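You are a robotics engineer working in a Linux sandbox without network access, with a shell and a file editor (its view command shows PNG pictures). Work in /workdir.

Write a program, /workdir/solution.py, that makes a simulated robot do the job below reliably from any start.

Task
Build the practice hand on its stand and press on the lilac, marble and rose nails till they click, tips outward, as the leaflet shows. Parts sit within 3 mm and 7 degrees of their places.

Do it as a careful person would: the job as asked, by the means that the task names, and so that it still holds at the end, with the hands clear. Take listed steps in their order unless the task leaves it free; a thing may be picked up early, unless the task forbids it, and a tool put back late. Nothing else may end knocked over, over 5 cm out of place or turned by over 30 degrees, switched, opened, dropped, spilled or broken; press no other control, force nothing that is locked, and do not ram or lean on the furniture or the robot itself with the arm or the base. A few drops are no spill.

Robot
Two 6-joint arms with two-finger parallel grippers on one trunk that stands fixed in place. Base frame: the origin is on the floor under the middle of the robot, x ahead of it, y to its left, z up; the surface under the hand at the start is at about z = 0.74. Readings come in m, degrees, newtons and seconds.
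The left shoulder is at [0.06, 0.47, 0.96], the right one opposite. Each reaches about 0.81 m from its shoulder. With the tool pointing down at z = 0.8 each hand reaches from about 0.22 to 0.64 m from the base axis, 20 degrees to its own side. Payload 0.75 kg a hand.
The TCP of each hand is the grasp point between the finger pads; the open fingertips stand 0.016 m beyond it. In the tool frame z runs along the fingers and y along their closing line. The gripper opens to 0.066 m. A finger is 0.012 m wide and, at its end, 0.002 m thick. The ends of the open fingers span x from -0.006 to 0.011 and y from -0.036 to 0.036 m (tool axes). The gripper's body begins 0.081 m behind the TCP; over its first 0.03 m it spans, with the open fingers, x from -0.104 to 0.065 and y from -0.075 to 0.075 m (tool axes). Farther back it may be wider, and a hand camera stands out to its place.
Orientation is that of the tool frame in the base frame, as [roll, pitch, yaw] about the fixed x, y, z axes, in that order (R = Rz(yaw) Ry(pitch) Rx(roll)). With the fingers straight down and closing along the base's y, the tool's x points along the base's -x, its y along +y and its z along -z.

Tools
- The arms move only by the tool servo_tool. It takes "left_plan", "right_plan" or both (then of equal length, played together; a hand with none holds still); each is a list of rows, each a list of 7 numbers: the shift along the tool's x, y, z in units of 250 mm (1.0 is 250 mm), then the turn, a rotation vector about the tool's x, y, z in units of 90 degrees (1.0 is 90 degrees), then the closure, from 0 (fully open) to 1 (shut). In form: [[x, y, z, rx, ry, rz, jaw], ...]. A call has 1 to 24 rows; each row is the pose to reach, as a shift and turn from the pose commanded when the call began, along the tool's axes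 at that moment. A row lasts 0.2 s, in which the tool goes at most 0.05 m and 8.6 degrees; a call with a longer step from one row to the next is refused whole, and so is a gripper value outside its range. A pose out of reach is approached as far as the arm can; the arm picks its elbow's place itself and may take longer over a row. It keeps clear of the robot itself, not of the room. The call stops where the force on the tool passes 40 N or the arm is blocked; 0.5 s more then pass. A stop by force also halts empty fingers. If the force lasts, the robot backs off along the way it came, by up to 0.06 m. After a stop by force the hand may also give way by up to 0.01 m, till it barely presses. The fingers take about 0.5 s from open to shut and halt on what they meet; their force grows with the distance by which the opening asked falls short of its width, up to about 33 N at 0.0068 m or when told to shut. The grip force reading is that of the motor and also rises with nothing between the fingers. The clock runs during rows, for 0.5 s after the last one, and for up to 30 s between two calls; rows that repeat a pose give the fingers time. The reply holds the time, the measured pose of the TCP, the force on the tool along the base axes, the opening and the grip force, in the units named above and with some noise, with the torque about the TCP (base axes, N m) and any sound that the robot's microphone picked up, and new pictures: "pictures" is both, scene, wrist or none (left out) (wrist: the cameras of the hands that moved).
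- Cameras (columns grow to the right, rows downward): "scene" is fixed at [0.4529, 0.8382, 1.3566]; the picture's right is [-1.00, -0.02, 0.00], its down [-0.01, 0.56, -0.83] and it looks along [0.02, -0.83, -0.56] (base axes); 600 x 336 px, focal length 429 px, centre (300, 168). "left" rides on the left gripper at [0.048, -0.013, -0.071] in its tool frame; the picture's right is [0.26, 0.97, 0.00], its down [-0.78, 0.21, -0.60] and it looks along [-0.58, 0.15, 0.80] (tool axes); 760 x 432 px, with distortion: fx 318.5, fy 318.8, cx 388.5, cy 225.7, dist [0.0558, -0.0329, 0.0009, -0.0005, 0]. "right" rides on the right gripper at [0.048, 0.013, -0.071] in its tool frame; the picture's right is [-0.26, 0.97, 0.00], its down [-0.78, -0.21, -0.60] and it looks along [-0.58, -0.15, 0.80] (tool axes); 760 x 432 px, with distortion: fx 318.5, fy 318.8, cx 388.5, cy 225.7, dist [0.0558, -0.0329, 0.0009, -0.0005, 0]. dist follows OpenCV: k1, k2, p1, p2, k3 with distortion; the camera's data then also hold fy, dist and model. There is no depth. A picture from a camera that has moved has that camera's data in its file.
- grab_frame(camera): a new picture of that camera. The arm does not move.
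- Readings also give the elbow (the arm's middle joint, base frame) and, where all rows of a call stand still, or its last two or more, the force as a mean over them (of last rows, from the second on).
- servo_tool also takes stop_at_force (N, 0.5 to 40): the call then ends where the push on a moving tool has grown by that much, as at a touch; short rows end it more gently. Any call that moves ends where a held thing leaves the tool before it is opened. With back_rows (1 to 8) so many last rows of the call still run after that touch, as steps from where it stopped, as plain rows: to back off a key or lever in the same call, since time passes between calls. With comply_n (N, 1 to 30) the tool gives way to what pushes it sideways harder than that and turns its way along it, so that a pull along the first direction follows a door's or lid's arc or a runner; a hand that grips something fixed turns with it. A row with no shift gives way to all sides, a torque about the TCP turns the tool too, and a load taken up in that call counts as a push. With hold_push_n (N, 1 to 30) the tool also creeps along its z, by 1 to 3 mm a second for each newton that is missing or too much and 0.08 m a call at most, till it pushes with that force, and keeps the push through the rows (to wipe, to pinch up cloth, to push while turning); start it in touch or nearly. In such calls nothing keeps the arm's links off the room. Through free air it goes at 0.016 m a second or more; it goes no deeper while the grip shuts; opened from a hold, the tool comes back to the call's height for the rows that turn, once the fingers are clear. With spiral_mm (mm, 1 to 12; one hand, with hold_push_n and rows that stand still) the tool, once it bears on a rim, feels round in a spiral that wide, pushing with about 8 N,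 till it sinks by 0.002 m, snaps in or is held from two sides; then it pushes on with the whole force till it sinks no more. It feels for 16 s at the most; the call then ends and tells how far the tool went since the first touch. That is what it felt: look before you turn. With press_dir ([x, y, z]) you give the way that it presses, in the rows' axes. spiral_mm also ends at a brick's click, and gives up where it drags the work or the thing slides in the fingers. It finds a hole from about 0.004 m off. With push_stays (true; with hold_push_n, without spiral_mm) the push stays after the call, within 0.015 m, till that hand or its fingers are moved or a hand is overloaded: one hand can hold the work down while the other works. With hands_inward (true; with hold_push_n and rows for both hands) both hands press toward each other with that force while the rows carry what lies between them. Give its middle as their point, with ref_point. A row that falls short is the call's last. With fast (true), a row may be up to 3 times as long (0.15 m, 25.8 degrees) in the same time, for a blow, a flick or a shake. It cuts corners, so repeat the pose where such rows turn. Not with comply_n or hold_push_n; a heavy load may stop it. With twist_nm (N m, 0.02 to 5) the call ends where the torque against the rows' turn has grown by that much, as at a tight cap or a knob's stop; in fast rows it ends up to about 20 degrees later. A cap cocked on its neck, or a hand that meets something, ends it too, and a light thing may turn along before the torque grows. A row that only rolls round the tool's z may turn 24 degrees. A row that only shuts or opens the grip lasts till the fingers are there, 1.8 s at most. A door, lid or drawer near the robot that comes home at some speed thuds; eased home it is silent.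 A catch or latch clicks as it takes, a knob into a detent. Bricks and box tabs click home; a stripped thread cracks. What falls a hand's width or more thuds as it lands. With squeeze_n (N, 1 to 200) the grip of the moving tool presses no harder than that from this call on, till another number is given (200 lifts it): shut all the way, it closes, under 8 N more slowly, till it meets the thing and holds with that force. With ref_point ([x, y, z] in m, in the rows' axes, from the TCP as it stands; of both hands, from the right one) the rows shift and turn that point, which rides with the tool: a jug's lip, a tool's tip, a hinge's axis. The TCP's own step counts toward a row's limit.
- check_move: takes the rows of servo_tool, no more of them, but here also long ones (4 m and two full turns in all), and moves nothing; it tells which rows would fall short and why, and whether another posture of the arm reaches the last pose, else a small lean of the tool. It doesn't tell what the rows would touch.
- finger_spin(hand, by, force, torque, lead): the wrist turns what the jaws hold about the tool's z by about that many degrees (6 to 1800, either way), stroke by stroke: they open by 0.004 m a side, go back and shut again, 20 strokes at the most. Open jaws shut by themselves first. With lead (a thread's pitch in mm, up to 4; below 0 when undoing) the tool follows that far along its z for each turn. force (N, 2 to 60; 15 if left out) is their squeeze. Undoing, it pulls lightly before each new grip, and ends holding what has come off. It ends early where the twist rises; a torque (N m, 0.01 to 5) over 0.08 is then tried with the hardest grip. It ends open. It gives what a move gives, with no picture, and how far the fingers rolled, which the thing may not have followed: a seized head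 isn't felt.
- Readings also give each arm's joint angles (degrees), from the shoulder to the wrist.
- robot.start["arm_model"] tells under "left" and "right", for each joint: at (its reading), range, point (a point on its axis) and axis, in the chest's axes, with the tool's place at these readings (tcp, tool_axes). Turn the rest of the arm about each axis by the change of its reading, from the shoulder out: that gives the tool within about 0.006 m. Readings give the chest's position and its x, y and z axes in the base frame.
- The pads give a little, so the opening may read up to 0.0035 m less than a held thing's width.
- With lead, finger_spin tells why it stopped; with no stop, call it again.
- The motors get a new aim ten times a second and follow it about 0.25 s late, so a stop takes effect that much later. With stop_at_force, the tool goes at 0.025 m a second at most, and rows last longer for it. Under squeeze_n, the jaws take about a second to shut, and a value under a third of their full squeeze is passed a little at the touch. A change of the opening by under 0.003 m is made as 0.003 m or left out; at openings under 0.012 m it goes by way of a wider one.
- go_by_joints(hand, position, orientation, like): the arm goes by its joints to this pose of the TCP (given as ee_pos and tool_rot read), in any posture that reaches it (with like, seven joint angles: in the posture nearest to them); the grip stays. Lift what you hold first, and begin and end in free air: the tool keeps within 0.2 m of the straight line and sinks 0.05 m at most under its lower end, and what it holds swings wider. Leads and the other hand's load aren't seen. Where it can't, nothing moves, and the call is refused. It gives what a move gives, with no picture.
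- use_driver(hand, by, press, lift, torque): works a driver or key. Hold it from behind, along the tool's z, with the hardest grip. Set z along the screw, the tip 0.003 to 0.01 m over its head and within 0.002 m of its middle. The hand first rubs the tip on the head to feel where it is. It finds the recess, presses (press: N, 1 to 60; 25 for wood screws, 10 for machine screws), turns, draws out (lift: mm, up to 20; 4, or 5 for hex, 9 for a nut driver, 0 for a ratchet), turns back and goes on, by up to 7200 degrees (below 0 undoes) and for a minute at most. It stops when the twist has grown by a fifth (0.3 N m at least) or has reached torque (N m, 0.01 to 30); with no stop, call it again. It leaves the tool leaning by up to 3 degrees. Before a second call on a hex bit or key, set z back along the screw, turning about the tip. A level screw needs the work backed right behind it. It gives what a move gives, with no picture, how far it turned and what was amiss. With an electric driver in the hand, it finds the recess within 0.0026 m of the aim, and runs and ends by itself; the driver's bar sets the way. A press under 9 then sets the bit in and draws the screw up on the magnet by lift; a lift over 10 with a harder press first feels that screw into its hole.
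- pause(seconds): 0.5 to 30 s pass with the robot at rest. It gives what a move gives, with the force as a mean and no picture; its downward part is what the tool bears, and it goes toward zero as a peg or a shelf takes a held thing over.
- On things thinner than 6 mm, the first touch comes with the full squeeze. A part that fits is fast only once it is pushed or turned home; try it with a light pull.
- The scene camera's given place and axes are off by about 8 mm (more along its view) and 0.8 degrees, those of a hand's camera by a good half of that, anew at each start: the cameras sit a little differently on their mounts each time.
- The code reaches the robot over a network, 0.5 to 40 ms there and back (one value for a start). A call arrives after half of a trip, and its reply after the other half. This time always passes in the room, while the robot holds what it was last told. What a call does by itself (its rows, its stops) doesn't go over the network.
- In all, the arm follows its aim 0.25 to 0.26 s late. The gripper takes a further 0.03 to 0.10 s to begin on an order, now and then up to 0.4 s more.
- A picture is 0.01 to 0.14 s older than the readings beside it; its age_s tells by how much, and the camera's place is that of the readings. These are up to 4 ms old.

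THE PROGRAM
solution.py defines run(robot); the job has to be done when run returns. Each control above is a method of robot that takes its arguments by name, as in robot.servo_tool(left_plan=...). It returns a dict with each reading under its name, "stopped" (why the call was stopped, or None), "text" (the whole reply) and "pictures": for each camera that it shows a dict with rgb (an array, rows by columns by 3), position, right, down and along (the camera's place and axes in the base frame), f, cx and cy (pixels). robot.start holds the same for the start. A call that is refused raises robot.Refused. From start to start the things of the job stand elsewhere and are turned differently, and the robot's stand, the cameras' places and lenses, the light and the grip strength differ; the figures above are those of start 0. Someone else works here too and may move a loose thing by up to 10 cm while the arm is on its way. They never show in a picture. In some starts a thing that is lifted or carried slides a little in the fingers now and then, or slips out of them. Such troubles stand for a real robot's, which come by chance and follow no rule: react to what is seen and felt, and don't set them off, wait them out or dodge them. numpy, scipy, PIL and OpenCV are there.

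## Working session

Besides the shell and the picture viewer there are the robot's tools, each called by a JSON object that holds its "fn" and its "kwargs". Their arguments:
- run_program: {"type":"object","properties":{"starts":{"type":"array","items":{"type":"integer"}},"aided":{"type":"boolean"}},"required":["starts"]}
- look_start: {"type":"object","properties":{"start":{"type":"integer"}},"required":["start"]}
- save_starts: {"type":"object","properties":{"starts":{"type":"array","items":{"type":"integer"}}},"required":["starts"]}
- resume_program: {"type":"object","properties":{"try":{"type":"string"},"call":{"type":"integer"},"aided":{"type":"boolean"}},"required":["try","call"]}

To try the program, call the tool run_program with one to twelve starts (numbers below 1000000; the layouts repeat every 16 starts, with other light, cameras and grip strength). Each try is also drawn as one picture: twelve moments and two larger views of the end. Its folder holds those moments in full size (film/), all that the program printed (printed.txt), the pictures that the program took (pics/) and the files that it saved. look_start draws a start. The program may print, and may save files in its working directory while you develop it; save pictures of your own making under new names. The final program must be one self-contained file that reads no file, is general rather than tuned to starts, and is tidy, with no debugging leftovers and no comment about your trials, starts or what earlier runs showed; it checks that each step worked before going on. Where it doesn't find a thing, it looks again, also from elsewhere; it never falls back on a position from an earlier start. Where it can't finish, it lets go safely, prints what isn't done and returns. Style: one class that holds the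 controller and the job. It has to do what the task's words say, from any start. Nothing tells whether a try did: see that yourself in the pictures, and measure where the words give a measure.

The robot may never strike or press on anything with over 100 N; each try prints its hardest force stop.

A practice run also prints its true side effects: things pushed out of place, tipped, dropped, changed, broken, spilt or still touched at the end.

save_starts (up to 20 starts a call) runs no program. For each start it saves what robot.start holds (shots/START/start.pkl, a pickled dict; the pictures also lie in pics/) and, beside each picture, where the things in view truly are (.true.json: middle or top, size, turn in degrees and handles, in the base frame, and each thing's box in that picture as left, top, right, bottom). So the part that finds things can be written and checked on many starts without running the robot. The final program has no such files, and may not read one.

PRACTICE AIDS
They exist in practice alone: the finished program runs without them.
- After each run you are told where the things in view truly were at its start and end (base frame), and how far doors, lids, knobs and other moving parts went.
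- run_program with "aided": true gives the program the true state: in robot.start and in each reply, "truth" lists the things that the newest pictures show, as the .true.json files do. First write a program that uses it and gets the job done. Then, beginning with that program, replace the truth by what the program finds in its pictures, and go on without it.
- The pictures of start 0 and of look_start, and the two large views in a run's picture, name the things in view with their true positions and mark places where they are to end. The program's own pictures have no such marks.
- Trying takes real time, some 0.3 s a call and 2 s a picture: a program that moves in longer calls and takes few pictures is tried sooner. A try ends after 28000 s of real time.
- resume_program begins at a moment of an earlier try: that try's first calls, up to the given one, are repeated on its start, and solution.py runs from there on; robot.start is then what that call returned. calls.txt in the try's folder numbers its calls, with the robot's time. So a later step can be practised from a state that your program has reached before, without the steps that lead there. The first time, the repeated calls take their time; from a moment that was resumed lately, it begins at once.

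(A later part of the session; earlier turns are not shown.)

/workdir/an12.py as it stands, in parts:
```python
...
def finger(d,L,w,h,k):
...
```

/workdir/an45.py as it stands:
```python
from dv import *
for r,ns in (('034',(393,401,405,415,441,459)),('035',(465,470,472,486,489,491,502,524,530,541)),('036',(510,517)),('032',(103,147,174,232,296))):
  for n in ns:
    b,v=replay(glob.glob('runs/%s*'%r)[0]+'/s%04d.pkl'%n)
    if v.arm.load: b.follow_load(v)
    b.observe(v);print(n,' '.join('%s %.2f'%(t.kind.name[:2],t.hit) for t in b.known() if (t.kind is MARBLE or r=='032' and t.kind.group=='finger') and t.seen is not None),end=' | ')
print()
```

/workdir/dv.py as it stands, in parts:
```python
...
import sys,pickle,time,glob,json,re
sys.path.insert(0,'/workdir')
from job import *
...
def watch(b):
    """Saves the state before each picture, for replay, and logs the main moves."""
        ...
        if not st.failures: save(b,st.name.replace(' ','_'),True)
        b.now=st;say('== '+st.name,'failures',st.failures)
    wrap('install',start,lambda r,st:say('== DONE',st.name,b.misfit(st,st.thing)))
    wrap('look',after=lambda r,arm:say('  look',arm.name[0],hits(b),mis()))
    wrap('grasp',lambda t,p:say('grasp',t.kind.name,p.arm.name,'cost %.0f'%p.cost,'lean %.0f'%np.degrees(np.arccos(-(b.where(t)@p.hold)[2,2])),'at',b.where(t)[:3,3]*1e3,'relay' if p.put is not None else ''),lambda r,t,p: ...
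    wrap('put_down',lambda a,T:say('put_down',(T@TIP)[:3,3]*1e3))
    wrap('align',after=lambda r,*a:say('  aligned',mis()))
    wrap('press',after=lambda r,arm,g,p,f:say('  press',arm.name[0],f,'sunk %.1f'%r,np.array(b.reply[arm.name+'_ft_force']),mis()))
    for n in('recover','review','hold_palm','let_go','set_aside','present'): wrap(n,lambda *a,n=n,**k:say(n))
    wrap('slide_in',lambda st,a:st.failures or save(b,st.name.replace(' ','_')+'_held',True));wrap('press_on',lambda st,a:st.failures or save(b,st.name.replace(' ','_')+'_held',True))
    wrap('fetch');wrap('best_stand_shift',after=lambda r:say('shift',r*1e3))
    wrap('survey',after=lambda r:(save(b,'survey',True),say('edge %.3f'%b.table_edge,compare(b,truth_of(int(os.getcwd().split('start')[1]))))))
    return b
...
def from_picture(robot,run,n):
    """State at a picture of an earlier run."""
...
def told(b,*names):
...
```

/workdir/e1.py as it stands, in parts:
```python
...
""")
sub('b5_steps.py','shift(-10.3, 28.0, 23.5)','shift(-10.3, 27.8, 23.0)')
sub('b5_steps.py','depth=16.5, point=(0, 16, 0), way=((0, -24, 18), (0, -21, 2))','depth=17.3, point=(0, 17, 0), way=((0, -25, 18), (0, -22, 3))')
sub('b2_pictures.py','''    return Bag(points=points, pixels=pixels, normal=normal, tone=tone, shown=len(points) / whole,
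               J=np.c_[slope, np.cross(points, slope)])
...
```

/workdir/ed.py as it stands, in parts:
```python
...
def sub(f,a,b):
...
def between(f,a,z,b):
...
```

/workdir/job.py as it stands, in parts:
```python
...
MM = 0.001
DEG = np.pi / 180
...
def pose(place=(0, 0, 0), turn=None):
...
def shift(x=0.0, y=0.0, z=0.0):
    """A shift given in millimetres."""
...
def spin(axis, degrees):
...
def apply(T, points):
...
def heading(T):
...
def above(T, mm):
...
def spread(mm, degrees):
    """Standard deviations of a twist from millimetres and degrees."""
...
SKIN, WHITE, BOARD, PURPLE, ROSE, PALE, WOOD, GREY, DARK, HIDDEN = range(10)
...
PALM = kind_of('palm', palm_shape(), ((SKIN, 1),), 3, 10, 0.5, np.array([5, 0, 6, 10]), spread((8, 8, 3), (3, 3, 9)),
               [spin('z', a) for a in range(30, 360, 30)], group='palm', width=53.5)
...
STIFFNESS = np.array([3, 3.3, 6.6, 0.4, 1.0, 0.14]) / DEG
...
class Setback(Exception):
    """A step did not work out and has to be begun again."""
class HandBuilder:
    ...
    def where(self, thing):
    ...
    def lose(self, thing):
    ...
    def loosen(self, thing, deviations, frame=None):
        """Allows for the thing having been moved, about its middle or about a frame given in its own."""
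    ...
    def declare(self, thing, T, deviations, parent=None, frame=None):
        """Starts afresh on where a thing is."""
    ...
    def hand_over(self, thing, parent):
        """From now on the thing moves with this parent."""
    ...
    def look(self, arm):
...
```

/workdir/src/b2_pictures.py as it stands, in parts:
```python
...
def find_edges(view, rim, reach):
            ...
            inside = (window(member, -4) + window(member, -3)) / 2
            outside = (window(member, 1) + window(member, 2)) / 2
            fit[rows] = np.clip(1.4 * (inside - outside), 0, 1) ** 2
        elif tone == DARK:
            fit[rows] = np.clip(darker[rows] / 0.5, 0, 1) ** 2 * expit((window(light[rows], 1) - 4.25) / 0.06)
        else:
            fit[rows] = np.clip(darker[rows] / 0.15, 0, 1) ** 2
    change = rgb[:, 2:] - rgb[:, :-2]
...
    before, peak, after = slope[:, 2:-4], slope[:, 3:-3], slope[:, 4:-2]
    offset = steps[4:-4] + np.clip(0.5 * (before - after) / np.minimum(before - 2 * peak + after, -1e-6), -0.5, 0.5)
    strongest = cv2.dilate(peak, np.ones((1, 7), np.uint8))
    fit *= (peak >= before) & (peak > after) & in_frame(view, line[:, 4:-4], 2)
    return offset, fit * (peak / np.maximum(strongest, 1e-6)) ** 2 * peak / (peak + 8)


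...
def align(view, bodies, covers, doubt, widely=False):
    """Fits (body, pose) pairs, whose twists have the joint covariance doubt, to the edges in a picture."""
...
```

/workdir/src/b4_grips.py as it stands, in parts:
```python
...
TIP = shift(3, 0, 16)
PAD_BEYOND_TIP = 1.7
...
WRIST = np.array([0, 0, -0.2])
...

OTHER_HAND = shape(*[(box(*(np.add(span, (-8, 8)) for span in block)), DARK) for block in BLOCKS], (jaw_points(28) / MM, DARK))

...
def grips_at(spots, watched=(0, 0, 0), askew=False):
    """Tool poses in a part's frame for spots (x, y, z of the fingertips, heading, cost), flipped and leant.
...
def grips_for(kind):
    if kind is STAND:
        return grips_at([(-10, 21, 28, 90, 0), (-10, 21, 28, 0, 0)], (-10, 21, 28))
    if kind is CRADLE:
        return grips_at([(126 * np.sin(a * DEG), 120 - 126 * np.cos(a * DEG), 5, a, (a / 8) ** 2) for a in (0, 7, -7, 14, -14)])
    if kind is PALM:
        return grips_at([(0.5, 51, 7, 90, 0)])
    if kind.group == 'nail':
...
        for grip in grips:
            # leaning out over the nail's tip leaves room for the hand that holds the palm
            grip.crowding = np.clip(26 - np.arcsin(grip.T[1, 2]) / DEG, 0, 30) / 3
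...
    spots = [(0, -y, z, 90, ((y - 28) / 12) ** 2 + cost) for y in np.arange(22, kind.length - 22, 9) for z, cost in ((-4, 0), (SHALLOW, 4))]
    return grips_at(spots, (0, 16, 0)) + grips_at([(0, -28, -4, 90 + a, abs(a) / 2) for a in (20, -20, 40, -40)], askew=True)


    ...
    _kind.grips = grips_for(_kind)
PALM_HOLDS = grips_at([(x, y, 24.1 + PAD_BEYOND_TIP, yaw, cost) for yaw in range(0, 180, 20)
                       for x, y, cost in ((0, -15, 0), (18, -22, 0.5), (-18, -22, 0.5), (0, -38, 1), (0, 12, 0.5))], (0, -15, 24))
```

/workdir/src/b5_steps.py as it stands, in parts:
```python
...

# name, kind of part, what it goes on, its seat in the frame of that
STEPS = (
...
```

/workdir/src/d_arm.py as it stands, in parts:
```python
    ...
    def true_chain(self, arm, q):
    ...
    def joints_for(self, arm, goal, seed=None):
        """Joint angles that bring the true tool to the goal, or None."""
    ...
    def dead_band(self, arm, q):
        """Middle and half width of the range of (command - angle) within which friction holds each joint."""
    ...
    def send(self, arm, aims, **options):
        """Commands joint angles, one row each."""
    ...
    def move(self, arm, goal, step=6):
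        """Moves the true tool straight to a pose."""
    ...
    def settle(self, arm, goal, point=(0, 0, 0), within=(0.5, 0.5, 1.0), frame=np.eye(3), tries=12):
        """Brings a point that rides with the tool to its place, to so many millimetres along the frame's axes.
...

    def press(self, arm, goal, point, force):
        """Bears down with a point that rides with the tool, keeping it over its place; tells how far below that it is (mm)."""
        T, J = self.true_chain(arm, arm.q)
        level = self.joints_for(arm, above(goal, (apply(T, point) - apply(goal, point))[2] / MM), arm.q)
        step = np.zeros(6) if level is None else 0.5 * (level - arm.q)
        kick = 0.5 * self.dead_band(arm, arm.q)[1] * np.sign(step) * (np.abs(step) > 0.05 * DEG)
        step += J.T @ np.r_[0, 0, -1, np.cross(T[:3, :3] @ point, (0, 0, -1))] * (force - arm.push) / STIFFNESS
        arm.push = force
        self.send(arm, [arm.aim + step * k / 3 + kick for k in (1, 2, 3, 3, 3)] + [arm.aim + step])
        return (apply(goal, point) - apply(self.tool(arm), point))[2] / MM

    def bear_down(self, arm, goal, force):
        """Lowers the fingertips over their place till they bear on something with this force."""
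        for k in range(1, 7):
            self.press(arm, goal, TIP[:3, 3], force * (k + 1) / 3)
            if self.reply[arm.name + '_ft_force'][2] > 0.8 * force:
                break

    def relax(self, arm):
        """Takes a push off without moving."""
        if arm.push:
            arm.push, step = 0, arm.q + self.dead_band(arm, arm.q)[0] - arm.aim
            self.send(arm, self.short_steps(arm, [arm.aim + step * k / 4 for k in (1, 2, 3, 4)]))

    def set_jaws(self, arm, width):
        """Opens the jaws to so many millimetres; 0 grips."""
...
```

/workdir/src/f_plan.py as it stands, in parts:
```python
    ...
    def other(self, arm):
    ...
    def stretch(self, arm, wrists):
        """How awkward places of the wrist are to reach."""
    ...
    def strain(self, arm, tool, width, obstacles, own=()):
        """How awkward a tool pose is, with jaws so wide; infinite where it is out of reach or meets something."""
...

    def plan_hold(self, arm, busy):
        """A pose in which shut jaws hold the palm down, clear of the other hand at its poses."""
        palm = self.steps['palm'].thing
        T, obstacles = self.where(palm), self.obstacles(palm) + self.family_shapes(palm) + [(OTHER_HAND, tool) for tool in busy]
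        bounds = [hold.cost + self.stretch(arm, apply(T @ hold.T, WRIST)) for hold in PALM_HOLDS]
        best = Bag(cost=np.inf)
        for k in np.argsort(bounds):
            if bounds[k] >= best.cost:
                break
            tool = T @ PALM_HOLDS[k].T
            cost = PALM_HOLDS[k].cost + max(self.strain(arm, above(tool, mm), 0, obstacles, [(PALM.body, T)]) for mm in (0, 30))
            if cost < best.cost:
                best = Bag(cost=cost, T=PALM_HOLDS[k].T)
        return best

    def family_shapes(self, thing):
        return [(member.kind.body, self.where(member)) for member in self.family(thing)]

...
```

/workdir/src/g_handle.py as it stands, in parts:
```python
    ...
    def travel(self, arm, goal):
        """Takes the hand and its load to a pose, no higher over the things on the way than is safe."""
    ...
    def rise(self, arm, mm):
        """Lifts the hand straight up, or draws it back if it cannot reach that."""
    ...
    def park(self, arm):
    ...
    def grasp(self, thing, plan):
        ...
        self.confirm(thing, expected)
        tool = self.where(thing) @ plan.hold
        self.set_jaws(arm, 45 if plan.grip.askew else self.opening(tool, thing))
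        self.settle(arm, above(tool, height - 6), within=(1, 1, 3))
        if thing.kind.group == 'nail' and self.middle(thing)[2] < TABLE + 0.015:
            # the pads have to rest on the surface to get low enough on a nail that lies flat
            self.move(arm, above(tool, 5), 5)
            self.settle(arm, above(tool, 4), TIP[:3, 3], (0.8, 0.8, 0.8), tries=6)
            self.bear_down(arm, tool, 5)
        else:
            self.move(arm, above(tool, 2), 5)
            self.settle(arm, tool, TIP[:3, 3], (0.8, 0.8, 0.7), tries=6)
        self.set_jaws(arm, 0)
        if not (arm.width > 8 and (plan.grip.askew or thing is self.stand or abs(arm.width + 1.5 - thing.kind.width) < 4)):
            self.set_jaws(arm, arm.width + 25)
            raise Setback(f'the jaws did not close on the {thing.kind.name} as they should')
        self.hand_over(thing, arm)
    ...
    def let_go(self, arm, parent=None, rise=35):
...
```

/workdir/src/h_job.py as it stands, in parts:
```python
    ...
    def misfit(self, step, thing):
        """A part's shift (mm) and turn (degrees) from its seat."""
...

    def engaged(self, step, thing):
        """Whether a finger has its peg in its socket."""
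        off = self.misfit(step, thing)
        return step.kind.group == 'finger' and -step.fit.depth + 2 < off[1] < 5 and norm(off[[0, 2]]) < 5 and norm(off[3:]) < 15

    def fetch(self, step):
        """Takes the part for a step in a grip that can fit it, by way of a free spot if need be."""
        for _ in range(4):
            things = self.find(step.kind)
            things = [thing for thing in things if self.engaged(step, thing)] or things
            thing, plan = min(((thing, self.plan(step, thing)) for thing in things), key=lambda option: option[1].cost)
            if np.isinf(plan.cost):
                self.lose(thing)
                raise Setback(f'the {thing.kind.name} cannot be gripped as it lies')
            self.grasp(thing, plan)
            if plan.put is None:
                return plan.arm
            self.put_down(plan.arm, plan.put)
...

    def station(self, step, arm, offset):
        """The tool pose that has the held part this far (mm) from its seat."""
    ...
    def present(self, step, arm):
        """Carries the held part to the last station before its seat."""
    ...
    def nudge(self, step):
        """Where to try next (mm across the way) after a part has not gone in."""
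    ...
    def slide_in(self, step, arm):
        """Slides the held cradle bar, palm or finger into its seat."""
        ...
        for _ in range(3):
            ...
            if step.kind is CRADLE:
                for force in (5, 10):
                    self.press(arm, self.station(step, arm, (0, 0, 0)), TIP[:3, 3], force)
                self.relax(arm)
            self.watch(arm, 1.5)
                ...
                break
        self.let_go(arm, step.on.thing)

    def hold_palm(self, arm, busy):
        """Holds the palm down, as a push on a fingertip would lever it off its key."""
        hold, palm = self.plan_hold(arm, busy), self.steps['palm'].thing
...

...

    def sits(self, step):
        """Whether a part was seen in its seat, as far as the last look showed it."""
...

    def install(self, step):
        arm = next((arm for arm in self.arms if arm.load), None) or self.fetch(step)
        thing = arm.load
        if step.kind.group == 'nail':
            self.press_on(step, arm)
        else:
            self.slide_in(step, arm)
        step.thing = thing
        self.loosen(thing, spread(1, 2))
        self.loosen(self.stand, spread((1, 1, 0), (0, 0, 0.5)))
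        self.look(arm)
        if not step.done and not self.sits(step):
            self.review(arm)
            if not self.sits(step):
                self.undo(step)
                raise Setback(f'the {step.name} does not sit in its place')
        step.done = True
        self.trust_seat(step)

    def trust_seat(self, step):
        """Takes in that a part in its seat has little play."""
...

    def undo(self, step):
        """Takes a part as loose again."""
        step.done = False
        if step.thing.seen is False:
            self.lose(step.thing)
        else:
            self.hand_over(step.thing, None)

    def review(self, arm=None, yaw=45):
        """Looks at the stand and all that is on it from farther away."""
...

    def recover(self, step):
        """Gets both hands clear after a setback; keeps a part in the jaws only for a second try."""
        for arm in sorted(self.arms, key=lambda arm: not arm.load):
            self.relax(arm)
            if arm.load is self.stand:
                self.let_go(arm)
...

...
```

```bash
cd /workdir && sed -i -E "s/PALE: neutral \* expit\(\(light - [0-9.]+\)/PALE: neutral * expit((light - 4.15)/" src/b2_pictures.py && python3 - <<'E'
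import sys;sys.path.insert(0,'/workdir')
from ed import *
sub('b2_pictures.py',"""    slope = np.hypot(norm(change, axis=2), change @ (4, -8, 4) * (rim.tone == SKIN)[:, None])
""","""    hue = np.outer(rim.tone == SKIN, (4, -8, 4)) + np.outer(rim.tone == PALE, (3, 0, -3))
    slope = np.hypot(norm(change, axis=2), np.einsum('nsk,nk->ns', change, hue))
""")
E
./build.sh; python3 an45.py
python3 - <<'E'
import sys;sys.path.insert(0,'/workdir')
from ed import *
between('b4_grips.py',"    if kind.group == 'nail':","    spots = [(0, -y",'''    if kind.group == 'nail':
        grips = grips_at([(0, 4, -1, 90, 0), (0, 4, 1, 90, 0)], (0, 40, 0))
        for grip in grips:
            # leaning out over the nail's tip leaves room for the hand that holds the palm
            grip.crowding = np.clip(26 - np.arcsin(grip.T[1, 2]) / DEG, 0, 30) / 3
        return grips + grips_at([(0, 0, -1, 90 + a, 12) for a in (25, -25)], askew=True)
''')
sub('b4_grips.py',"""        grips = grips_at([(0, 4, -1, 90, 0), (0, 4, 1, 90, 0)], (0, 40, 0))""","""        grips = grips_at([(0, 4, -1, 90, 0)], (0, 40, 0))""")
between('b4_grips.py',"PALM_HOLDS =",None,'''PALM_HOLDS = grips_at([(x, y, 24.1 + PAD_BEYOND_TIP, yaw, 0) for yaw in range(0, 180, 20)
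                       for x, y in ((0, -42), (20, -38), (-20, -38), (0, -22), (24, -14), (-20, -18), (0, 0))], (0, -15, 24))
''')
between('f_plan.py',"    def plan_hold(","    def family_shapes",'''    def plan_hold(self, arm, finger, busy):
        """A pose in which shut jaws hold the palm down near a finger, clear of the other hand at its poses."""
        palm = self.steps['palm'].thing
        T, obstacles = self.where(palm), self.obstacles(palm) + self.family_shapes(palm) + [(OTHER_HAND, tool) for tool in busy]
        costs = [hold.cost + norm((hold.T @ TIP - finger.T)[:2, 3]) / 0.015 for hold in PALM_HOLDS]
        bounds = costs + self.stretch(arm, np.array([apply(T @ hold.T, WRIST) for hold in PALM_HOLDS]))
        best = Bag(cost=np.inf)
        for k in np.argsort(bounds):
            if bounds[k] >= best.cost:
                break
            tool = T @ PALM_HOLDS[k].T
            cost = costs[k] + max(self.strain(arm, above(tool, mm), 0, obstacles, [(PALM.body, T)]) for mm in (0, 30))
            if cost < best.cost:
                best = Bag(cost=cost, T=PALM_HOLDS[k].T)
        return best

''')
between('d_arm.py',"    def press(","    def relax(",'''    def press(self, arm, goal, point, force):
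        """Bears down by so many newtons more with a point that rides with the tool, keeping it over its place."""
        T, J = self.true_chain(arm, arm.q)
        level = self.joints_for(arm, above(goal, (apply(T, point) - apply(goal, point))[2] / MM), arm.q)
        step = np.zeros(6) if level is None else 0.5 * (level - arm.q)
        kick = 0.5 * self.dead_band(arm, arm.q)[1] * np.sign(step) * (np.abs(step) > 0.05 * DEG)
        step += J.T @ np.r_[0, 0, -1, np.cross(T[:3, :3] @ point, (0, 0, -1))] * force / STIFFNESS
        reply = self.send(arm, [arm.aim + step * k / 3 + kick for k in (1, 2, 3, 3, 3)] + [arm.aim + step])
        arm.push = max(reply[arm.name + '_ft_force'][2], 1)

    def bear_down(self, arm, goal, force, till=lambda: False):
        """Lowers the fingertips over their place till they bear on something with this force, or till told."""
        point = lowest_corner(goal)
        for _ in range(6 + force // 3):
            if arm.push > force - 1.5 or till():
                break
            self.press(arm, goal, point, np.clip(force - arm.push, 2, 3 if arm.push < 4 else 6))

''')
sub('b4_grips.py','''OTHER_HAND =''','''def lowest_corner(tool):
    """The point of the fingertips, in the tool frame, that first meets a level surface."""
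    return apply(TIP, np.array([-5 * np.clip(tool[2, 0] / 0.15, -1, 1), 0, PAD_BEYOND_TIP]) * MM)


OTHER_HAND =''')
sub('h_job.py',"""                for force in (5, 10):
                    self.press(arm, self.station(step, arm, (0, 0, 0)), TIP[:3, 3], force)
""","""                self.bear_down(arm, self.station(step, arm, (0, 0, 0)), 10)
""")
between('h_job.py',"    def hold_palm(","    def sits(",'''    def lay_on(self, step, arm):
        """Lays the held nail on its finger."""
        nail = arm.load
        if self.engaged(step, nail):
            self.rise(arm, 6)
            self.watch(arm, 0.7)
        else:
            self.present(step, arm)
        self.align(step, arm, self.nudge(step) + (0, 0, 1.5), 0.5, 1, 12)
        self.let_go(arm, step.on.thing, 15)
        flat = shift(*nail.T[:2, 3] / MM, step.seat[2, 3] / MM) @ spin('z', heading(nail.T))
        self.declare(nail, flat, spread((1, 1, 0.3), (1, 1, 3)), nail.parent)

    def hold_palm(self, arm, finger, busy):
        """Holds the palm down, as a push on a fingertip would lever it off its key."""
        hold, palm = self.plan_hold(arm, finger, busy), finger.parent
        if np.isinf(hold.cost):
            raise Setback('the other hand cannot reach the palm')
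        self.set_jaws(arm, 66)
        self.travel(arm, above(self.where(palm) @ hold.T, 30))
        self.look(arm)
        self.set_jaws(arm, 0)
        goal = self.where(palm) @ hold.T
        self.move(arm, above(goal, 3), 5)
        self.settle(arm, above(goal, 1), TIP[:3, 3], (2, 2, 1.5), tries=4)
        self.bear_down(arm, goal, 26)

    def press_on(self, step, arm):
        """Presses on the laid nail with shut jaws till it clicks."""
        helper, turn = self.other(arm), pose(turn=self.tool(arm)[:3, :3])
        corner = lowest_corner(turn)

        def goal():
            return pose(apply(self.where(step.thing), NAIL_TOP) - apply(turn, corner)) @ turn

        self.hold_palm(helper, step.on.thing, [above(goal(), mm) for mm in (0, 25)])
        self.set_jaws(arm, 0)
        self.move(arm, above(goal(), 6))
        self.loosen(self.stand, spread((0.7, 0.7, 0), (0, 0, 0.3)))
        self.look(arm)
        self.settle(arm, above(goal(), 1), corner, (0.7, 0.9, 1), self.where(step.thing)[:3, :3])
        self.bear_down(arm, goal(), 32, lambda: self.clicks)
        for hand in arm, helper:
            self.rise(hand, 25)
            self.set_jaws(hand, 66)
        self.park(helper)
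        if not self.clicks:
            raise Setback(f'the {step.name} did not click')

''')
sub('b5_steps.py',"# name, kind of part,","NAIL_TOP = np.array([0, 3.5, 5.2]) * MM\n\n# name, kind of part,")
between('h_job.py',"    def install(","    def trust_seat(",'''    def install(self, step):
        arm = next((arm for arm in self.arms if arm.load), None) or self.fetch(step)
        step.thing, self.clicks = arm.load, 0
        if step.kind.group == 'nail':
            self.lay_on(step, arm)
        else:
            self.slide_in(step, arm)
        self.loosen(self.stand, spread((1, 1, 0), (0, 0, 0.5)))
        self.look(arm)
        if not self.sits(step):
            self.review(arm)
            if not self.sits(step):
                raise Setback(f'the {step.name} does not sit in its place')
        if step.kind.group == 'nail':
            self.press_on(step, arm)
        step.done = True
        self.trust_seat(step)

''')
sub('h_job.py',"""                break
        self.let_go(arm, step.on.thing)
""","""                break
        self.let_go(arm, step.on.thing)
        self.loosen(step.thing, spread(1, 2))
""")
between('h_job.py',"    def undo(","    def review(",'''    def undo(self, step):
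        """Takes a part as loose again."""
        thing, step.thing, step.done = step.thing, None, False
        if thing and thing.parent is step.on.thing:
            self.lose(thing) if thing.seen is False else self.hand_over(thing, None)

''')
between('h_job.py',"    def engaged(","    def fetch(",'''    def engaged(self, step, thing):
        """Whether a finger has its peg in its socket, or a nail lies on its finger."""
        off = self.misfit(step, thing)
        if step.kind.group == 'nail':
            return norm(off[:2]) < 8 and off[2] < 3
        return step.kind.group == 'finger' and -step.fit.depth + 2 < off[1] < 5 and norm(off[[0, 2]]) < 5 and norm(off[3:]) < 15

''')
sub('h_job.py',"""        for arm in sorted(self.arms, key=lambda arm: not arm.load):
            self.relax(arm)
""","""        if step.on and self.clicks and step.kind.group == 'nail':
            step.done = True
        elif step.on:
            self.undo(step)
        for arm in sorted(self.arms, key=lambda arm: apply(self.tool(arm), TIP[:3, 3])[0]):
            self.relax(arm)
""")
sub('g_handle.py',"""            self.bear_down(arm, tool, 5)""","""            self.bear_down(arm, tool, 6)""")
E
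sed -i "s/    wrap('press',after=.*/    wrap('press',after=lambda r,arm,g,p,f:say('  press',arm.name[0],(apply(b.tool(arm),p)-apply(g,p))*1e3,np.array(b.reply[arm.name+'_ft_force'])))/; s/wrap('press_on',lambda st,a/wrap('lay_on',lambda st,a/; s/'set_aside','present')/'set_aside','present','press_on')/" dv.py; ./build.sh
cat > solution.py <<'E'
import sys; sys.path.insert(0,'/workdir')
from dv import *
def run(robot):
    b=from_picture(robot,'035',502);st=b.now=b.steps['ring nail'];arm=b.left;nail=arm.load;helper=b.right
    T=lambda:print(told(b,'marble','medium','palm'))
    b.clicks=0;st.thing=nail
    for off in ((0,-3.5,0),(2.8,0,0),(0,-2,0),(1.5,0,0),(0,0,0)):
        b.nudge=lambda s:np.array(off,float)
        if arm.load is None:
            b.hand_over(nail,None);tool=above(b.where(nail)@hold,0)
            b.set_jaws(arm,26);b.move(arm,above(tool,3));b.settle(arm,tool,TIP[:3,3],(.7,.7,.6));b.set_jaws(arm,0);print('w',arm.width);b.hand_over(nail,arm);arm.load=nail
        hold=inv(nail.T)
        b.lay_on(st,arm);b.look(arm);print(off,b.misfit(st,nail));T()
        turn=pose(turn=b.tool(arm)[:3,:3]);corner=lowest_corner(turn);goal=lambda:pose(apply(b.where(nail),NAIL_TOP+(-off[0]*.5*MM,-off[1]*MM,0))-apply(turn,corner))@turn
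        b.set_jaws(arm,0);b.move(arm,above(goal(),6));b.settle(arm,above(goal(),1),corner,(.7,.9,1),b.where(nail)[:3,:3]);b.bear_down(arm,goal(),25,lambda:b.clicks)
        b.rise(arm,15);b.set_jaws(arm,66);b.loosen(nail,spread(1,2));b.look(arm);print('click',b.clicks,b.misfit(st,nail));T()
        if b.clicks: break
E
```

```text
393 ma 0.85 | 401 ma 0.85 | 405 ma 0.82 | 415 ma 0.82 | 441 ma 0.84 | 459 ma 0.88 | 465  | 470 ma 0.86 | 472 ma 0.85 | 486 ma 0.82 | 489 ma 0.78 ma 0.81 | 491 ma 0.75 ma 0.69 | 502 ma 0.72 ma 0.75 | 524 ma 0.88 ma 0.83 | 530 ma 0.75 ma 0.74 | 541 ma 0.76 ma 0.76 | 510 ma 0.71 ma 0.66 | 517 ma 0.71 ma 0.71 | 103 lo 0.87 me 0.86 me 0.85 sh 0.83 th 0.85 | 147 lo 0.80 | 174 me 0.86 sh 0.77 th 0.80 | 232 lo 0.77 me 0.72 me 0.82 ma 0.85 ma 0.84 | 296 sh 0.85 th 0.80 | 
```

{"fn": "resume_program", "kwargs": {"try": "035_start15", "call": 502, "aided": true}}

```text
start 15: the program crashed; ended at 1084 s after 39 calls; force stops 0; side effects: hand palm is still touched; picture: runs/037_start15/film.png
truly, at the start (base frame, m): hand stand middle [0.479, 0.081, 0.759], turned -93.0 degrees; purple cradle bar middle [0.37, 0.303, 0.756], turned -90.0 degrees; practice palm middle [0.482, 0.302, 0.758], turned -90.0 degrees; long practice finger middle [0.482, -0.09, 0.754], turned -90.0 degrees; practice thumb middle [0.496, -0.13, 0.755], turned -90.0 degrees; medium practice finger middle [0.487, -0.17, 0.754], turned -90.0 degrees; short practice finger middle [0.588, -0.223, 0.748], turned -57.0 degrees; medium practice finger middle [0.487, -0.25, 0.754], turned -90.0 degrees; marble nail middle [0.372, -0.09, 0.76], turned -90.0 degrees; lilac nail middle [0.372, -0.13, 0.76], turned -90.0 degrees; rose nail middle [0.372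, -0.17, 0.76], turned -90.0 degrees; marble nail middle [0.372, -0.21, 0.76], turned -90.0 degrees; lilac nail middle [0.372, -0.25, 0.76], turned -90.0 degrees; finger board middle [0.445, -0.17, 0.749], turned -90.0 degrees; palm board middle [0.448, 0.303, 0.743], turned -90.0 degrees; leaflet middle [0.752, 0.121, 0.873], turned -82.0 degrees
truly, at the end (base frame, m): hand stand middle [0.479, 0.081, 0.759], turned -93.0 degrees; purple cradle bar middle [0.414, 0.095, 0.76], turned -93.0 degrees; practice palm middle [0.507, 0.084, 0.776], turned -93.0 degrees; long practice finger middle [0.41, 0.081, 0.775], turned -87.0 degrees; practice thumb middle [0.474, 0.03, 0.775], turned -41.0 degrees; medium practice finger middle [0.416, 0.109, 0.775], turned -99.0 degrees; short practice finger middle [0.432, 0.133, 0.775], turned -114.0 degrees; medium practice finger middle [0.419, 0.054, 0.775], turned -73.0 degrees; lilac nail middle [0.372, -0.13, 0.76], turned -90.0 degrees; marble nail middle [0.363, 0.079, 0.78], turned -87.0 degrees; palm board middle [0.448, 0.303, 0.743], turned -90.0 degrees; finger board middle [0.445, -0.17, 0.749], turned -90.0 degrees; leaflet middle [0.752, 0.121, 0.873], turned -82.0 degrees
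(0, -3.5, 0) [ 0.5 -3.8 -0.   0.   0.  -0.7]
practi [507.  84. 776.] y-93 t0; medium [416. 109. 775.] y-101 t0; medium [419.  54. 775.] y-73 t0; marble [322.  91. 742.] y168 t0; marble [363.  79. 780.] y-87 t0; palm b [448. 303. 743.] y-90 t0;
click 0 [ 0.5 -3.8  0.  -0.   0.  -0.7]
practi [507.  84. 777.] y-93 t1; medium [416. 108. 775.] y-99 t1; medium [420.  54. 775.] y-73 t0; marble [322.  91. 742.] y168 t0; marble [363.  79. 780.] y-87 t0; palm b [448. 303. 743.] y-90 t0;
w 0.0
Traceback (most recent call last):
  File "solution.py", line 13, in run
    b.lay_on(st,arm);b.look(arm);print(off,b.misfit(st,nail));T()
    ~~~~~~~~^^^^^^^^
  File "/workdir/dv.py", line 86, in g
    try: r=f(*a,**k)
           ~^^^^^^^^
  File "/workdir/job.py", line 1590, in lay_on
    self.rise(arm, 6)
    ~~~~~~~~~^^^^^^^^
  File "/workdir/job.py", line 1324, in rise
    return self.move(arm, goal, 8)
           ~~~~~~~~~^^^^^^^^^^^^^^
  File "/workdir/job.py", line 806, in move
    self.drive(arm, self.straight(arm, arm.q, q, step))
    ~~~~~~~~~~^^^^^^^^^^^^^^^^^^^^^^^^^^^^^^^^^^^^^^^^^
  File "/workdir/job.py", line 772, in drive
    push = self.send(arm, aims)[arm.name + '_ft_force'][2]
           ~~~~~~~~~^^^^^^^^^^^
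  File "/workdir/dv.py", line 78, in send2
    try: return send(arm,aims,**k)
                ~~~~^^^^^^^^^^^^^^
  File "/workdir/job.py", line 748, in send
    raise Setback(f'the {thing.kind.name} slipped out')
job.Setback: the marble nail slipped out
```

```bash
cd /workdir && cut -c1-220 runs/037*/log.txt
```

```text
 502    0s present
 504    6s   look l stan:0.84/0.3 crad:0.69/0.5 palm:0.81/0.2 long:0.79/0.5 marb:0.78/0.7 medi:0.85/0.4 medi:0.79/0.8 shor:0.83/0.4 thum:0.78/0.4 marb:0.79/0.5  | off [ 0.6 -1.2 23.   0.4 -0.5 -0.3]
 506   13s   look l stan:0.86/0.3 crad:0.74/0.4 palm:0.77/0.2 long:0.76/0.5 marb:0.77/0.6 medi:0.82/0.4 medi:0.79/0.7 shor:0.80/0.4 thum:0.72/0.3 marb:0.83/0.5  | off [-0.1 -2.2 20.   0.3 -0.1 -0.1]
 508   21s   look l stan:0.82/0.3 crad:0.71/0.4 palm:0.73/0.2 long:0.77/0.4 marb:0.73/0.6 medi:0.76/0.3 medi:0.80/0.7 shor:0.80/0.2 marb:0.71/0.6  | off [ 0.9 -0.4  8.7 -0.1 -0.3 -0.3]
 511   30s   aligned  | off [ 0.5 -3.8  1.8 -1.1  0.  -0.7]
 511   30s let_go
 515   37s   look l stan:0.83/0.4 crad:0.71/0.4 palm:0.72/0.5 long:0.70/0.4 marb:0.86/0.5 medi:0.74/0.5 marb:0.00/0.5 medi:0.67/0.3 shor:0.79/0.7  | off [ 0.5 -3.8 -0.   0.   0.  -0.7]
 522   52s   press l [-0.7 -0.5  1.1] [-3.   4.1 -0.7]
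 523   55s   press l [-0.9 -0.6  1. ] [-0.7  0.9  2.4]
 524   57s   press l [-3.1  1.5 -3.5] [0.  0.6 2.7]
 525   60s   press l [-3.1  1.9 -6. ] [-4.3  5.2  4.7]
 526   63s   press l [-2.6  1.3 -6.6] [-3.7  6.1 14.3]
 527   67s   press l [-2.6  0.6 -6.7] [-4.2  1.9 22.7]
 528   71s   press l [-2.9  0.1 -6.9] [-5.   2.5 25.4]
 532   84s   look l stan:0.84/0.4 crad:0.69/0.4 palm:0.71/0.5 long:0.71/0.4 marb:0.83/0.6 medi:0.55/0.5 marb:0.00/0.5 medi:0.71/0.4 shor:0.80/0.7  | off [ 0.5 -3.8  0.  -0.   0.  -0.7]
 541  106s   !! in lay_on the marble nail slipped out
```

```bash
cd /workdir && ls && wc -l src/*.py && cat build.sh devrun.py dv.py
```

```text
__pycache__
an1.py
an10.py
an11.py
an12.py
an13.py
an14.py
an15.py
an16.py
an17.py
an18.py
an19.py
an2.py
an20.py
an21.py
an22.py
an23.py
an24.py
an25.py
an26.py
an27.py
an28.py
an29.py
an3.py
an30.py
an31.py
an32.py
an33.py
an34.py
an35.py
an36.py
an37.py
an38.py
an39.py
an4.py
an40.py
an41.py
an42.py
an43.py
an44.py
an45.py
an5.py
an6.py
an7.py
an8.py
an9.py
build.sh
bundle.py
cal.py
core.py
dev.py
devrun.py
dv.py
e1.py
ed.py
fing.pkl
fit2.py
fitdev.py
job.py
job_v1.py
m_cams.pkl
m_jaw.pkl
nail.pkl
ortho.py
palm.pkl
pics
runs
sheet.py
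shots
show.py
solution.py
src
src_v1
src_v2
start0
up.py
v
xp.py
   73 src/a_base.py
  130 src/b1_shapes.py
  242 src/b2_pictures.py
   36 src/b3_kinds.py
   66 src/b4_grips.py
   37 src/b5_steps.py
   41 src/c_head.py
  233 src/d_arm.py
  247 src/e_see.py
  173 src/f_plan.py
  145 src/g_handle.py
  288 src/h_job.py
    2 src/z_run.py
 1713 total
#!/bin/bash
cd /workdir; python3 - <<'P'
import glob
parts=[open(f).read().rstrip('\n') for f in sorted(glob.glob('src/*.py'))]
out=parts[0]
for p in parts[1:]: out+=('\n\n' if p.startswith('    ') else '\n\n\n')+p
open('job.py','w').write(out+'\n')
P
import sys; sys.path.insert(0,'/workdir')
from dv import *
def run(robot):
    watch(HandBuilder(Tap(robot))).run()
"""Dev helpers on top of job.py"""
import os;os.environ.setdefault('OPENBLAS_NUM_THREADS','1')
import sys,pickle,time,glob,json,re
sys.path.insert(0,'/workdir')
from job import *
import job
np.set_printoptions(precision=1,suppress=True,linewidth=170)
MD=np.array([1000]*3+[57.3]*3)
NAMES={'stand':'hand stand','cradle bar':'purple cradle bar','palm':'practice palm','long finger':'long practice finger','medium finger':'medium practice finger','short finger':'short practice finger','thumb':'practice thumb'}
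def truth_of(s):
    T={}
    for f in glob.glob(f'/workdir/shots/{s%16}/pics/*.true.json'):
        for t in json.load(open(f))['things']: T[t['name']+str(t['centre'])]=t
    return list(T.values())
def compare(b,truth):
    o=[]
    for t in b.things:
        if t.T is None: o.append(t.kind.name+' LOST');continue
        T=b.where(t);c=apply(T,t.kind.body.centre);c_=[x for x in truth if x['name']==NAMES.get(t.kind.name,t.kind.name)]
        if not c_: continue
        x=min(c_,key=lambda x:norm(c-x['centre']));d=(c-x['centre'])*1e3;per=180 if t.kind.group=='board' else 360
        o.append('%s %.0f,%.0f,%.0f|%.0f|t%.0f/%d'%(t.kind.name[:6],*d,(heading(T)-x['yaw']+per/2)%per-per/2,np.degrees(np.arccos(T[2,2])),x['tilt']))
    return '  '.join(o)
def overlay(b,view,sc=1,crop=None,gap=2.5,tag=''):
    cam=b.trace_camera(view.arm)[0];scene=b.scene(cam,b.known())
    im=np.clip(view.rgb,0,255).astype(np.uint8);x0,y0,x1,y1=crop or (0,0,760,432)
    im=cv2.warpAffine(im,np.array([[1/sc,0,x0+.5/sc-.5],[0,1/sc,y0+.5/sc-.5]]),(int((x1-x0)*sc),int((y1-y0)*sc)),flags=cv2.INTER_CUBIC|cv2.WARP_INVERSE_MAP)
    jaws=b.jaws_in(cam,JAWS,[view.arm])
    for k,(body,T) in enumerate(scene[4:]+jaws):
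        n=len(scene)-4;r=outline(view,body,T,scene if k<n else jaws,gap/min(sc,1.5)*1.3)
        col=(0,255,255) if k>=n else (0,255,0) if getattr(b.known()[k],'seen',None) is not False else (255,0,0)
        for q in np.round((r.pixels-[x0,y0]+.5)*sc-.5).astype(int):
            if 0<=q[0]<im.shape[1] and 0<=q[1]<im.shape[0]: im[q[1]:q[1]+1+(sc>2),q[0]:q[0]+1+(sc>2)]=col
    im=np.ascontiguousarray(im[::-1,::-1]);cv2.putText(im,tag,(3,12),0,.45,(255,255,0),1,cv2.LINE_AA);return im
def grid(ims,n,fn='/workdir/v/a.png'):
    ims=list(ims)
    while len(ims)%n: ims.append(np.zeros_like(ims[0]))
    cv2.imwrite(fn,np.vstack([np.hstack(ims[i:i+n]) for i in range(0,len(ims),n)])[...,::-1])
def hits(b): return ' '.join('%s:%.2f/%.1f'%(t.kind.name[:4],t.hit,t.shown) for t in b.known() if getattr(t,'seen',None) is not None)
class Tap:
    """Counts calls, keeps pictures."""
    def __init__(s,robot,n=0): s.r=robot;s.start=robot.start;s.Refused=robot.Refused;s.n=n;s.say=print
    def __getattr__(s,name):
        f=getattr(s.r,name)
        def g(**k):
            s.n+=1;r=f(**k);extra=[l for l in r['text'].split('\n') if not re.match(r'(t:|(left|right)_[a-z_ ]+:|(left|right) joints allow|chest|truth|picture|stops so far: \d+, the hardest at \d+ N$|taken)',l)]
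            if extra: getattr(s,'say')('   >>',' | '.join(extra)[:200])
            return r
        return g
import io,traceback
SHARED=list({id(k):k for k in KINDS}.values())+list(FITS.values())
class Pk(pickle.Pickler):
    def persistent_id(s,o): return next((i for i,k in enumerate(SHARED) if k is o),None) if isinstance(o,Bag) else None
class Un(pickle.Unpickler):
    def persistent_load(s,i): return SHARED[i] if i<len(SHARED) else None
def dump(b):
    f=io.BytesIO();Pk(f).dump({k:v for k,v in b.__dict__.items() if k not in('robot','reply') and not callable(v)});return f.getvalue()
def undump(s,robot=None):
    b=HandBuilder.__new__(HandBuilder);b.__dict__.update(Un(io.BytesIO(s)).load());b.robot=robot
    for name,kind,on,seat in STEPS: b.steps[name].seat=seat
    return b
def save(b,name,quiet=False):
    pickle.dump((b.robot.n,dump(b)),open(name+'.ck','wb'))
    if not quiet: print('checkpoint',name,b.robot.n)
def load(robot,path):
    n,s=pickle.load(open(glob.glob('/workdir/runs/'+path.replace('/','*/')+'.ck')[0],'rb'));b=undump(s,Tap(robot,n));b.reply=robot.start;return watch(b)
def watch(b):
    """Saves the state before each picture, for replay, and logs the main moves."""
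    snap=b.snap
    def snap2(arm):
        v=snap(arm);v.n=b.robot.n;p=dict(b.reply['pictures'][arm.name]);p['rgb']=cv2.imencode('.png',p['rgb'])[1];pickle.dump((dump(b),arm.name,p,b.reply.get('truth')),open('s%04d.pkl'%v.n,'wb'));return v
    b.snap=snap2;log=open('log.txt','w');t0=time.time()
    def say(*a): print('%4d %4.0fs'%(b.robot.n,time.time()-t0),*a,file=log,flush=True)
    b.say=b.robot.say=say
    send=b.send;calls=open('forces.pkl','wb')
    def send2(arm,aims,**k):
        a0,q0=arm.aim,arm.q
        try: return send(arm,aims,**k)
        finally:
            r=b.reply;pickle.dump(dict(n=b.robot.n,arm=arm.name,a0=a0,q0=q0,aims=aims,q=arm.q,f=r[arm.name+'_ft_force'],t=r[arm.name+'_torque'],w=arm.width,tool=b.tool(arm),stopped=r['stopped'],who=[f.name for f in traceback.extract_stack() if f.filename.endswith('job.py')]),calls);calls.flush()
    b.send=send2
    def wrap(name,before=None,after=None):
        f=getattr(b,name)
        def g(*a,**k):
            if before: before(*a,**k)
            try: r=f(*a,**k)
            except Setback as e:
                if not hasattr(e,'told'): e.told=1;say('  !! in',name,e)
                raise
            if after: after(r,*a,**k)
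            return r
        setattr(b,name,g)
    def mis():
        st=getattr(b,'now',None);t=st and next((a.load for a in b.arms if a.load),st.thing)
        return ' | off %s'%b.misfit(b.steps[st.name],t) if t and t.T is not None and b.stand.T is not None and st.on and t.kind is st.kind and norm(b.misfit(st,t)[:3])<60 else ''
    def start(st):
        if not st.failures: save(b,st.name.replace(' ','_'),True)
        b.now=st;say('== '+st.name,'failures',st.failures)
    wrap('install',start,lambda r,st:say('== DONE',st.name,b.misfit(st,st.thing)))
    wrap('look',after=lambda r,arm:say('  look',arm.name[0],hits(b),mis()))
    wrap('grasp',lambda t,p:say('grasp',t.kind.name,p.arm.name,'cost %.0f'%p.cost,'lean %.0f'%np.degrees(np.arccos(-(b.where(t)@p.hold)[2,2])),'at',b.where(t)[:3,3]*1e3,'relay' if p.put is not None else ''),lambda r,t,p:say('  width',p.arm.width,tw(p.hold@t.T)))
    wrap('put_down',lambda a,T:say('put_down',(T@TIP)[:3,3]*1e3))
    wrap('align',after=lambda r,*a:say('  aligned',mis()))
    wrap('press',after=lambda r,arm,g,p,f:say('  press',arm.name[0],(apply(b.tool(arm),p)-apply(g,p))*1e3,np.array(b.reply[arm.name+'_ft_force'])))
    for n in('recover','review','hold_palm','let_go','set_aside','present','press_on'): wrap(n,lambda *a,n=n,**k:say(n))
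    wrap('slide_in',lambda st,a:st.failures or save(b,st.name.replace(' ','_')+'_held',True));wrap('lay_on',lambda st,a:st.failures or save(b,st.name.replace(' ','_')+'_held',True))
    wrap('fetch');wrap('best_stand_shift',after=lambda r:say('shift',r*1e3))
    wrap('survey',after=lambda r:(save(b,'survey',True),say('edge %.3f'%b.table_edge,compare(b,truth_of(int(os.getcwd().split('start')[1]))))))
    return b
import os
def replay(path):
    s,h,p,tr=pickle.load(open(path,'rb'));b=undump(s);arm=getattr(b,h)
    if p['rgb'].ndim<3: p['rgb']=cv2.imdecode(p['rgb'],1)
    v=develop(p,arm.tint);v.arm=arm;v.truth=tr;return b,v
def tw(T): return to_twist(T)*MD
def sd(b,A): return np.sqrt(np.diag(A@b.doubt@A.T))*MD
def get(b,kind,k=0): return [t for t in b.things if t.kind is kind][k]
def forces(run):
    f=open(glob.glob('/workdir/runs/'+run+'*')[0]+'/forces.pkl','rb');o=[]
    while True:
        try: o.append(Bag(**pickle.load(f)))
        except Exception: return o
def from_picture(robot,run,n):
    """State at a picture of an earlier run."""
    s,h,p,tr=pickle.load(open(glob.glob('/workdir/runs/%s*'%run)[0]+'/s%04d.pkl'%n,'rb'));b=undump(s,Tap(robot,n));b.reply=robot.start;return watch(b)
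def told(b,*names):
    tr=b.reply.get('truth') or []
    return ' '.join('%s %s y%.0f t%.0f;'%(t['name'][:6],np.array(t['centre'])*1e3,t['yaw'],t['tilt']) for t in tr if any(n in t['name'] for n in names))
```

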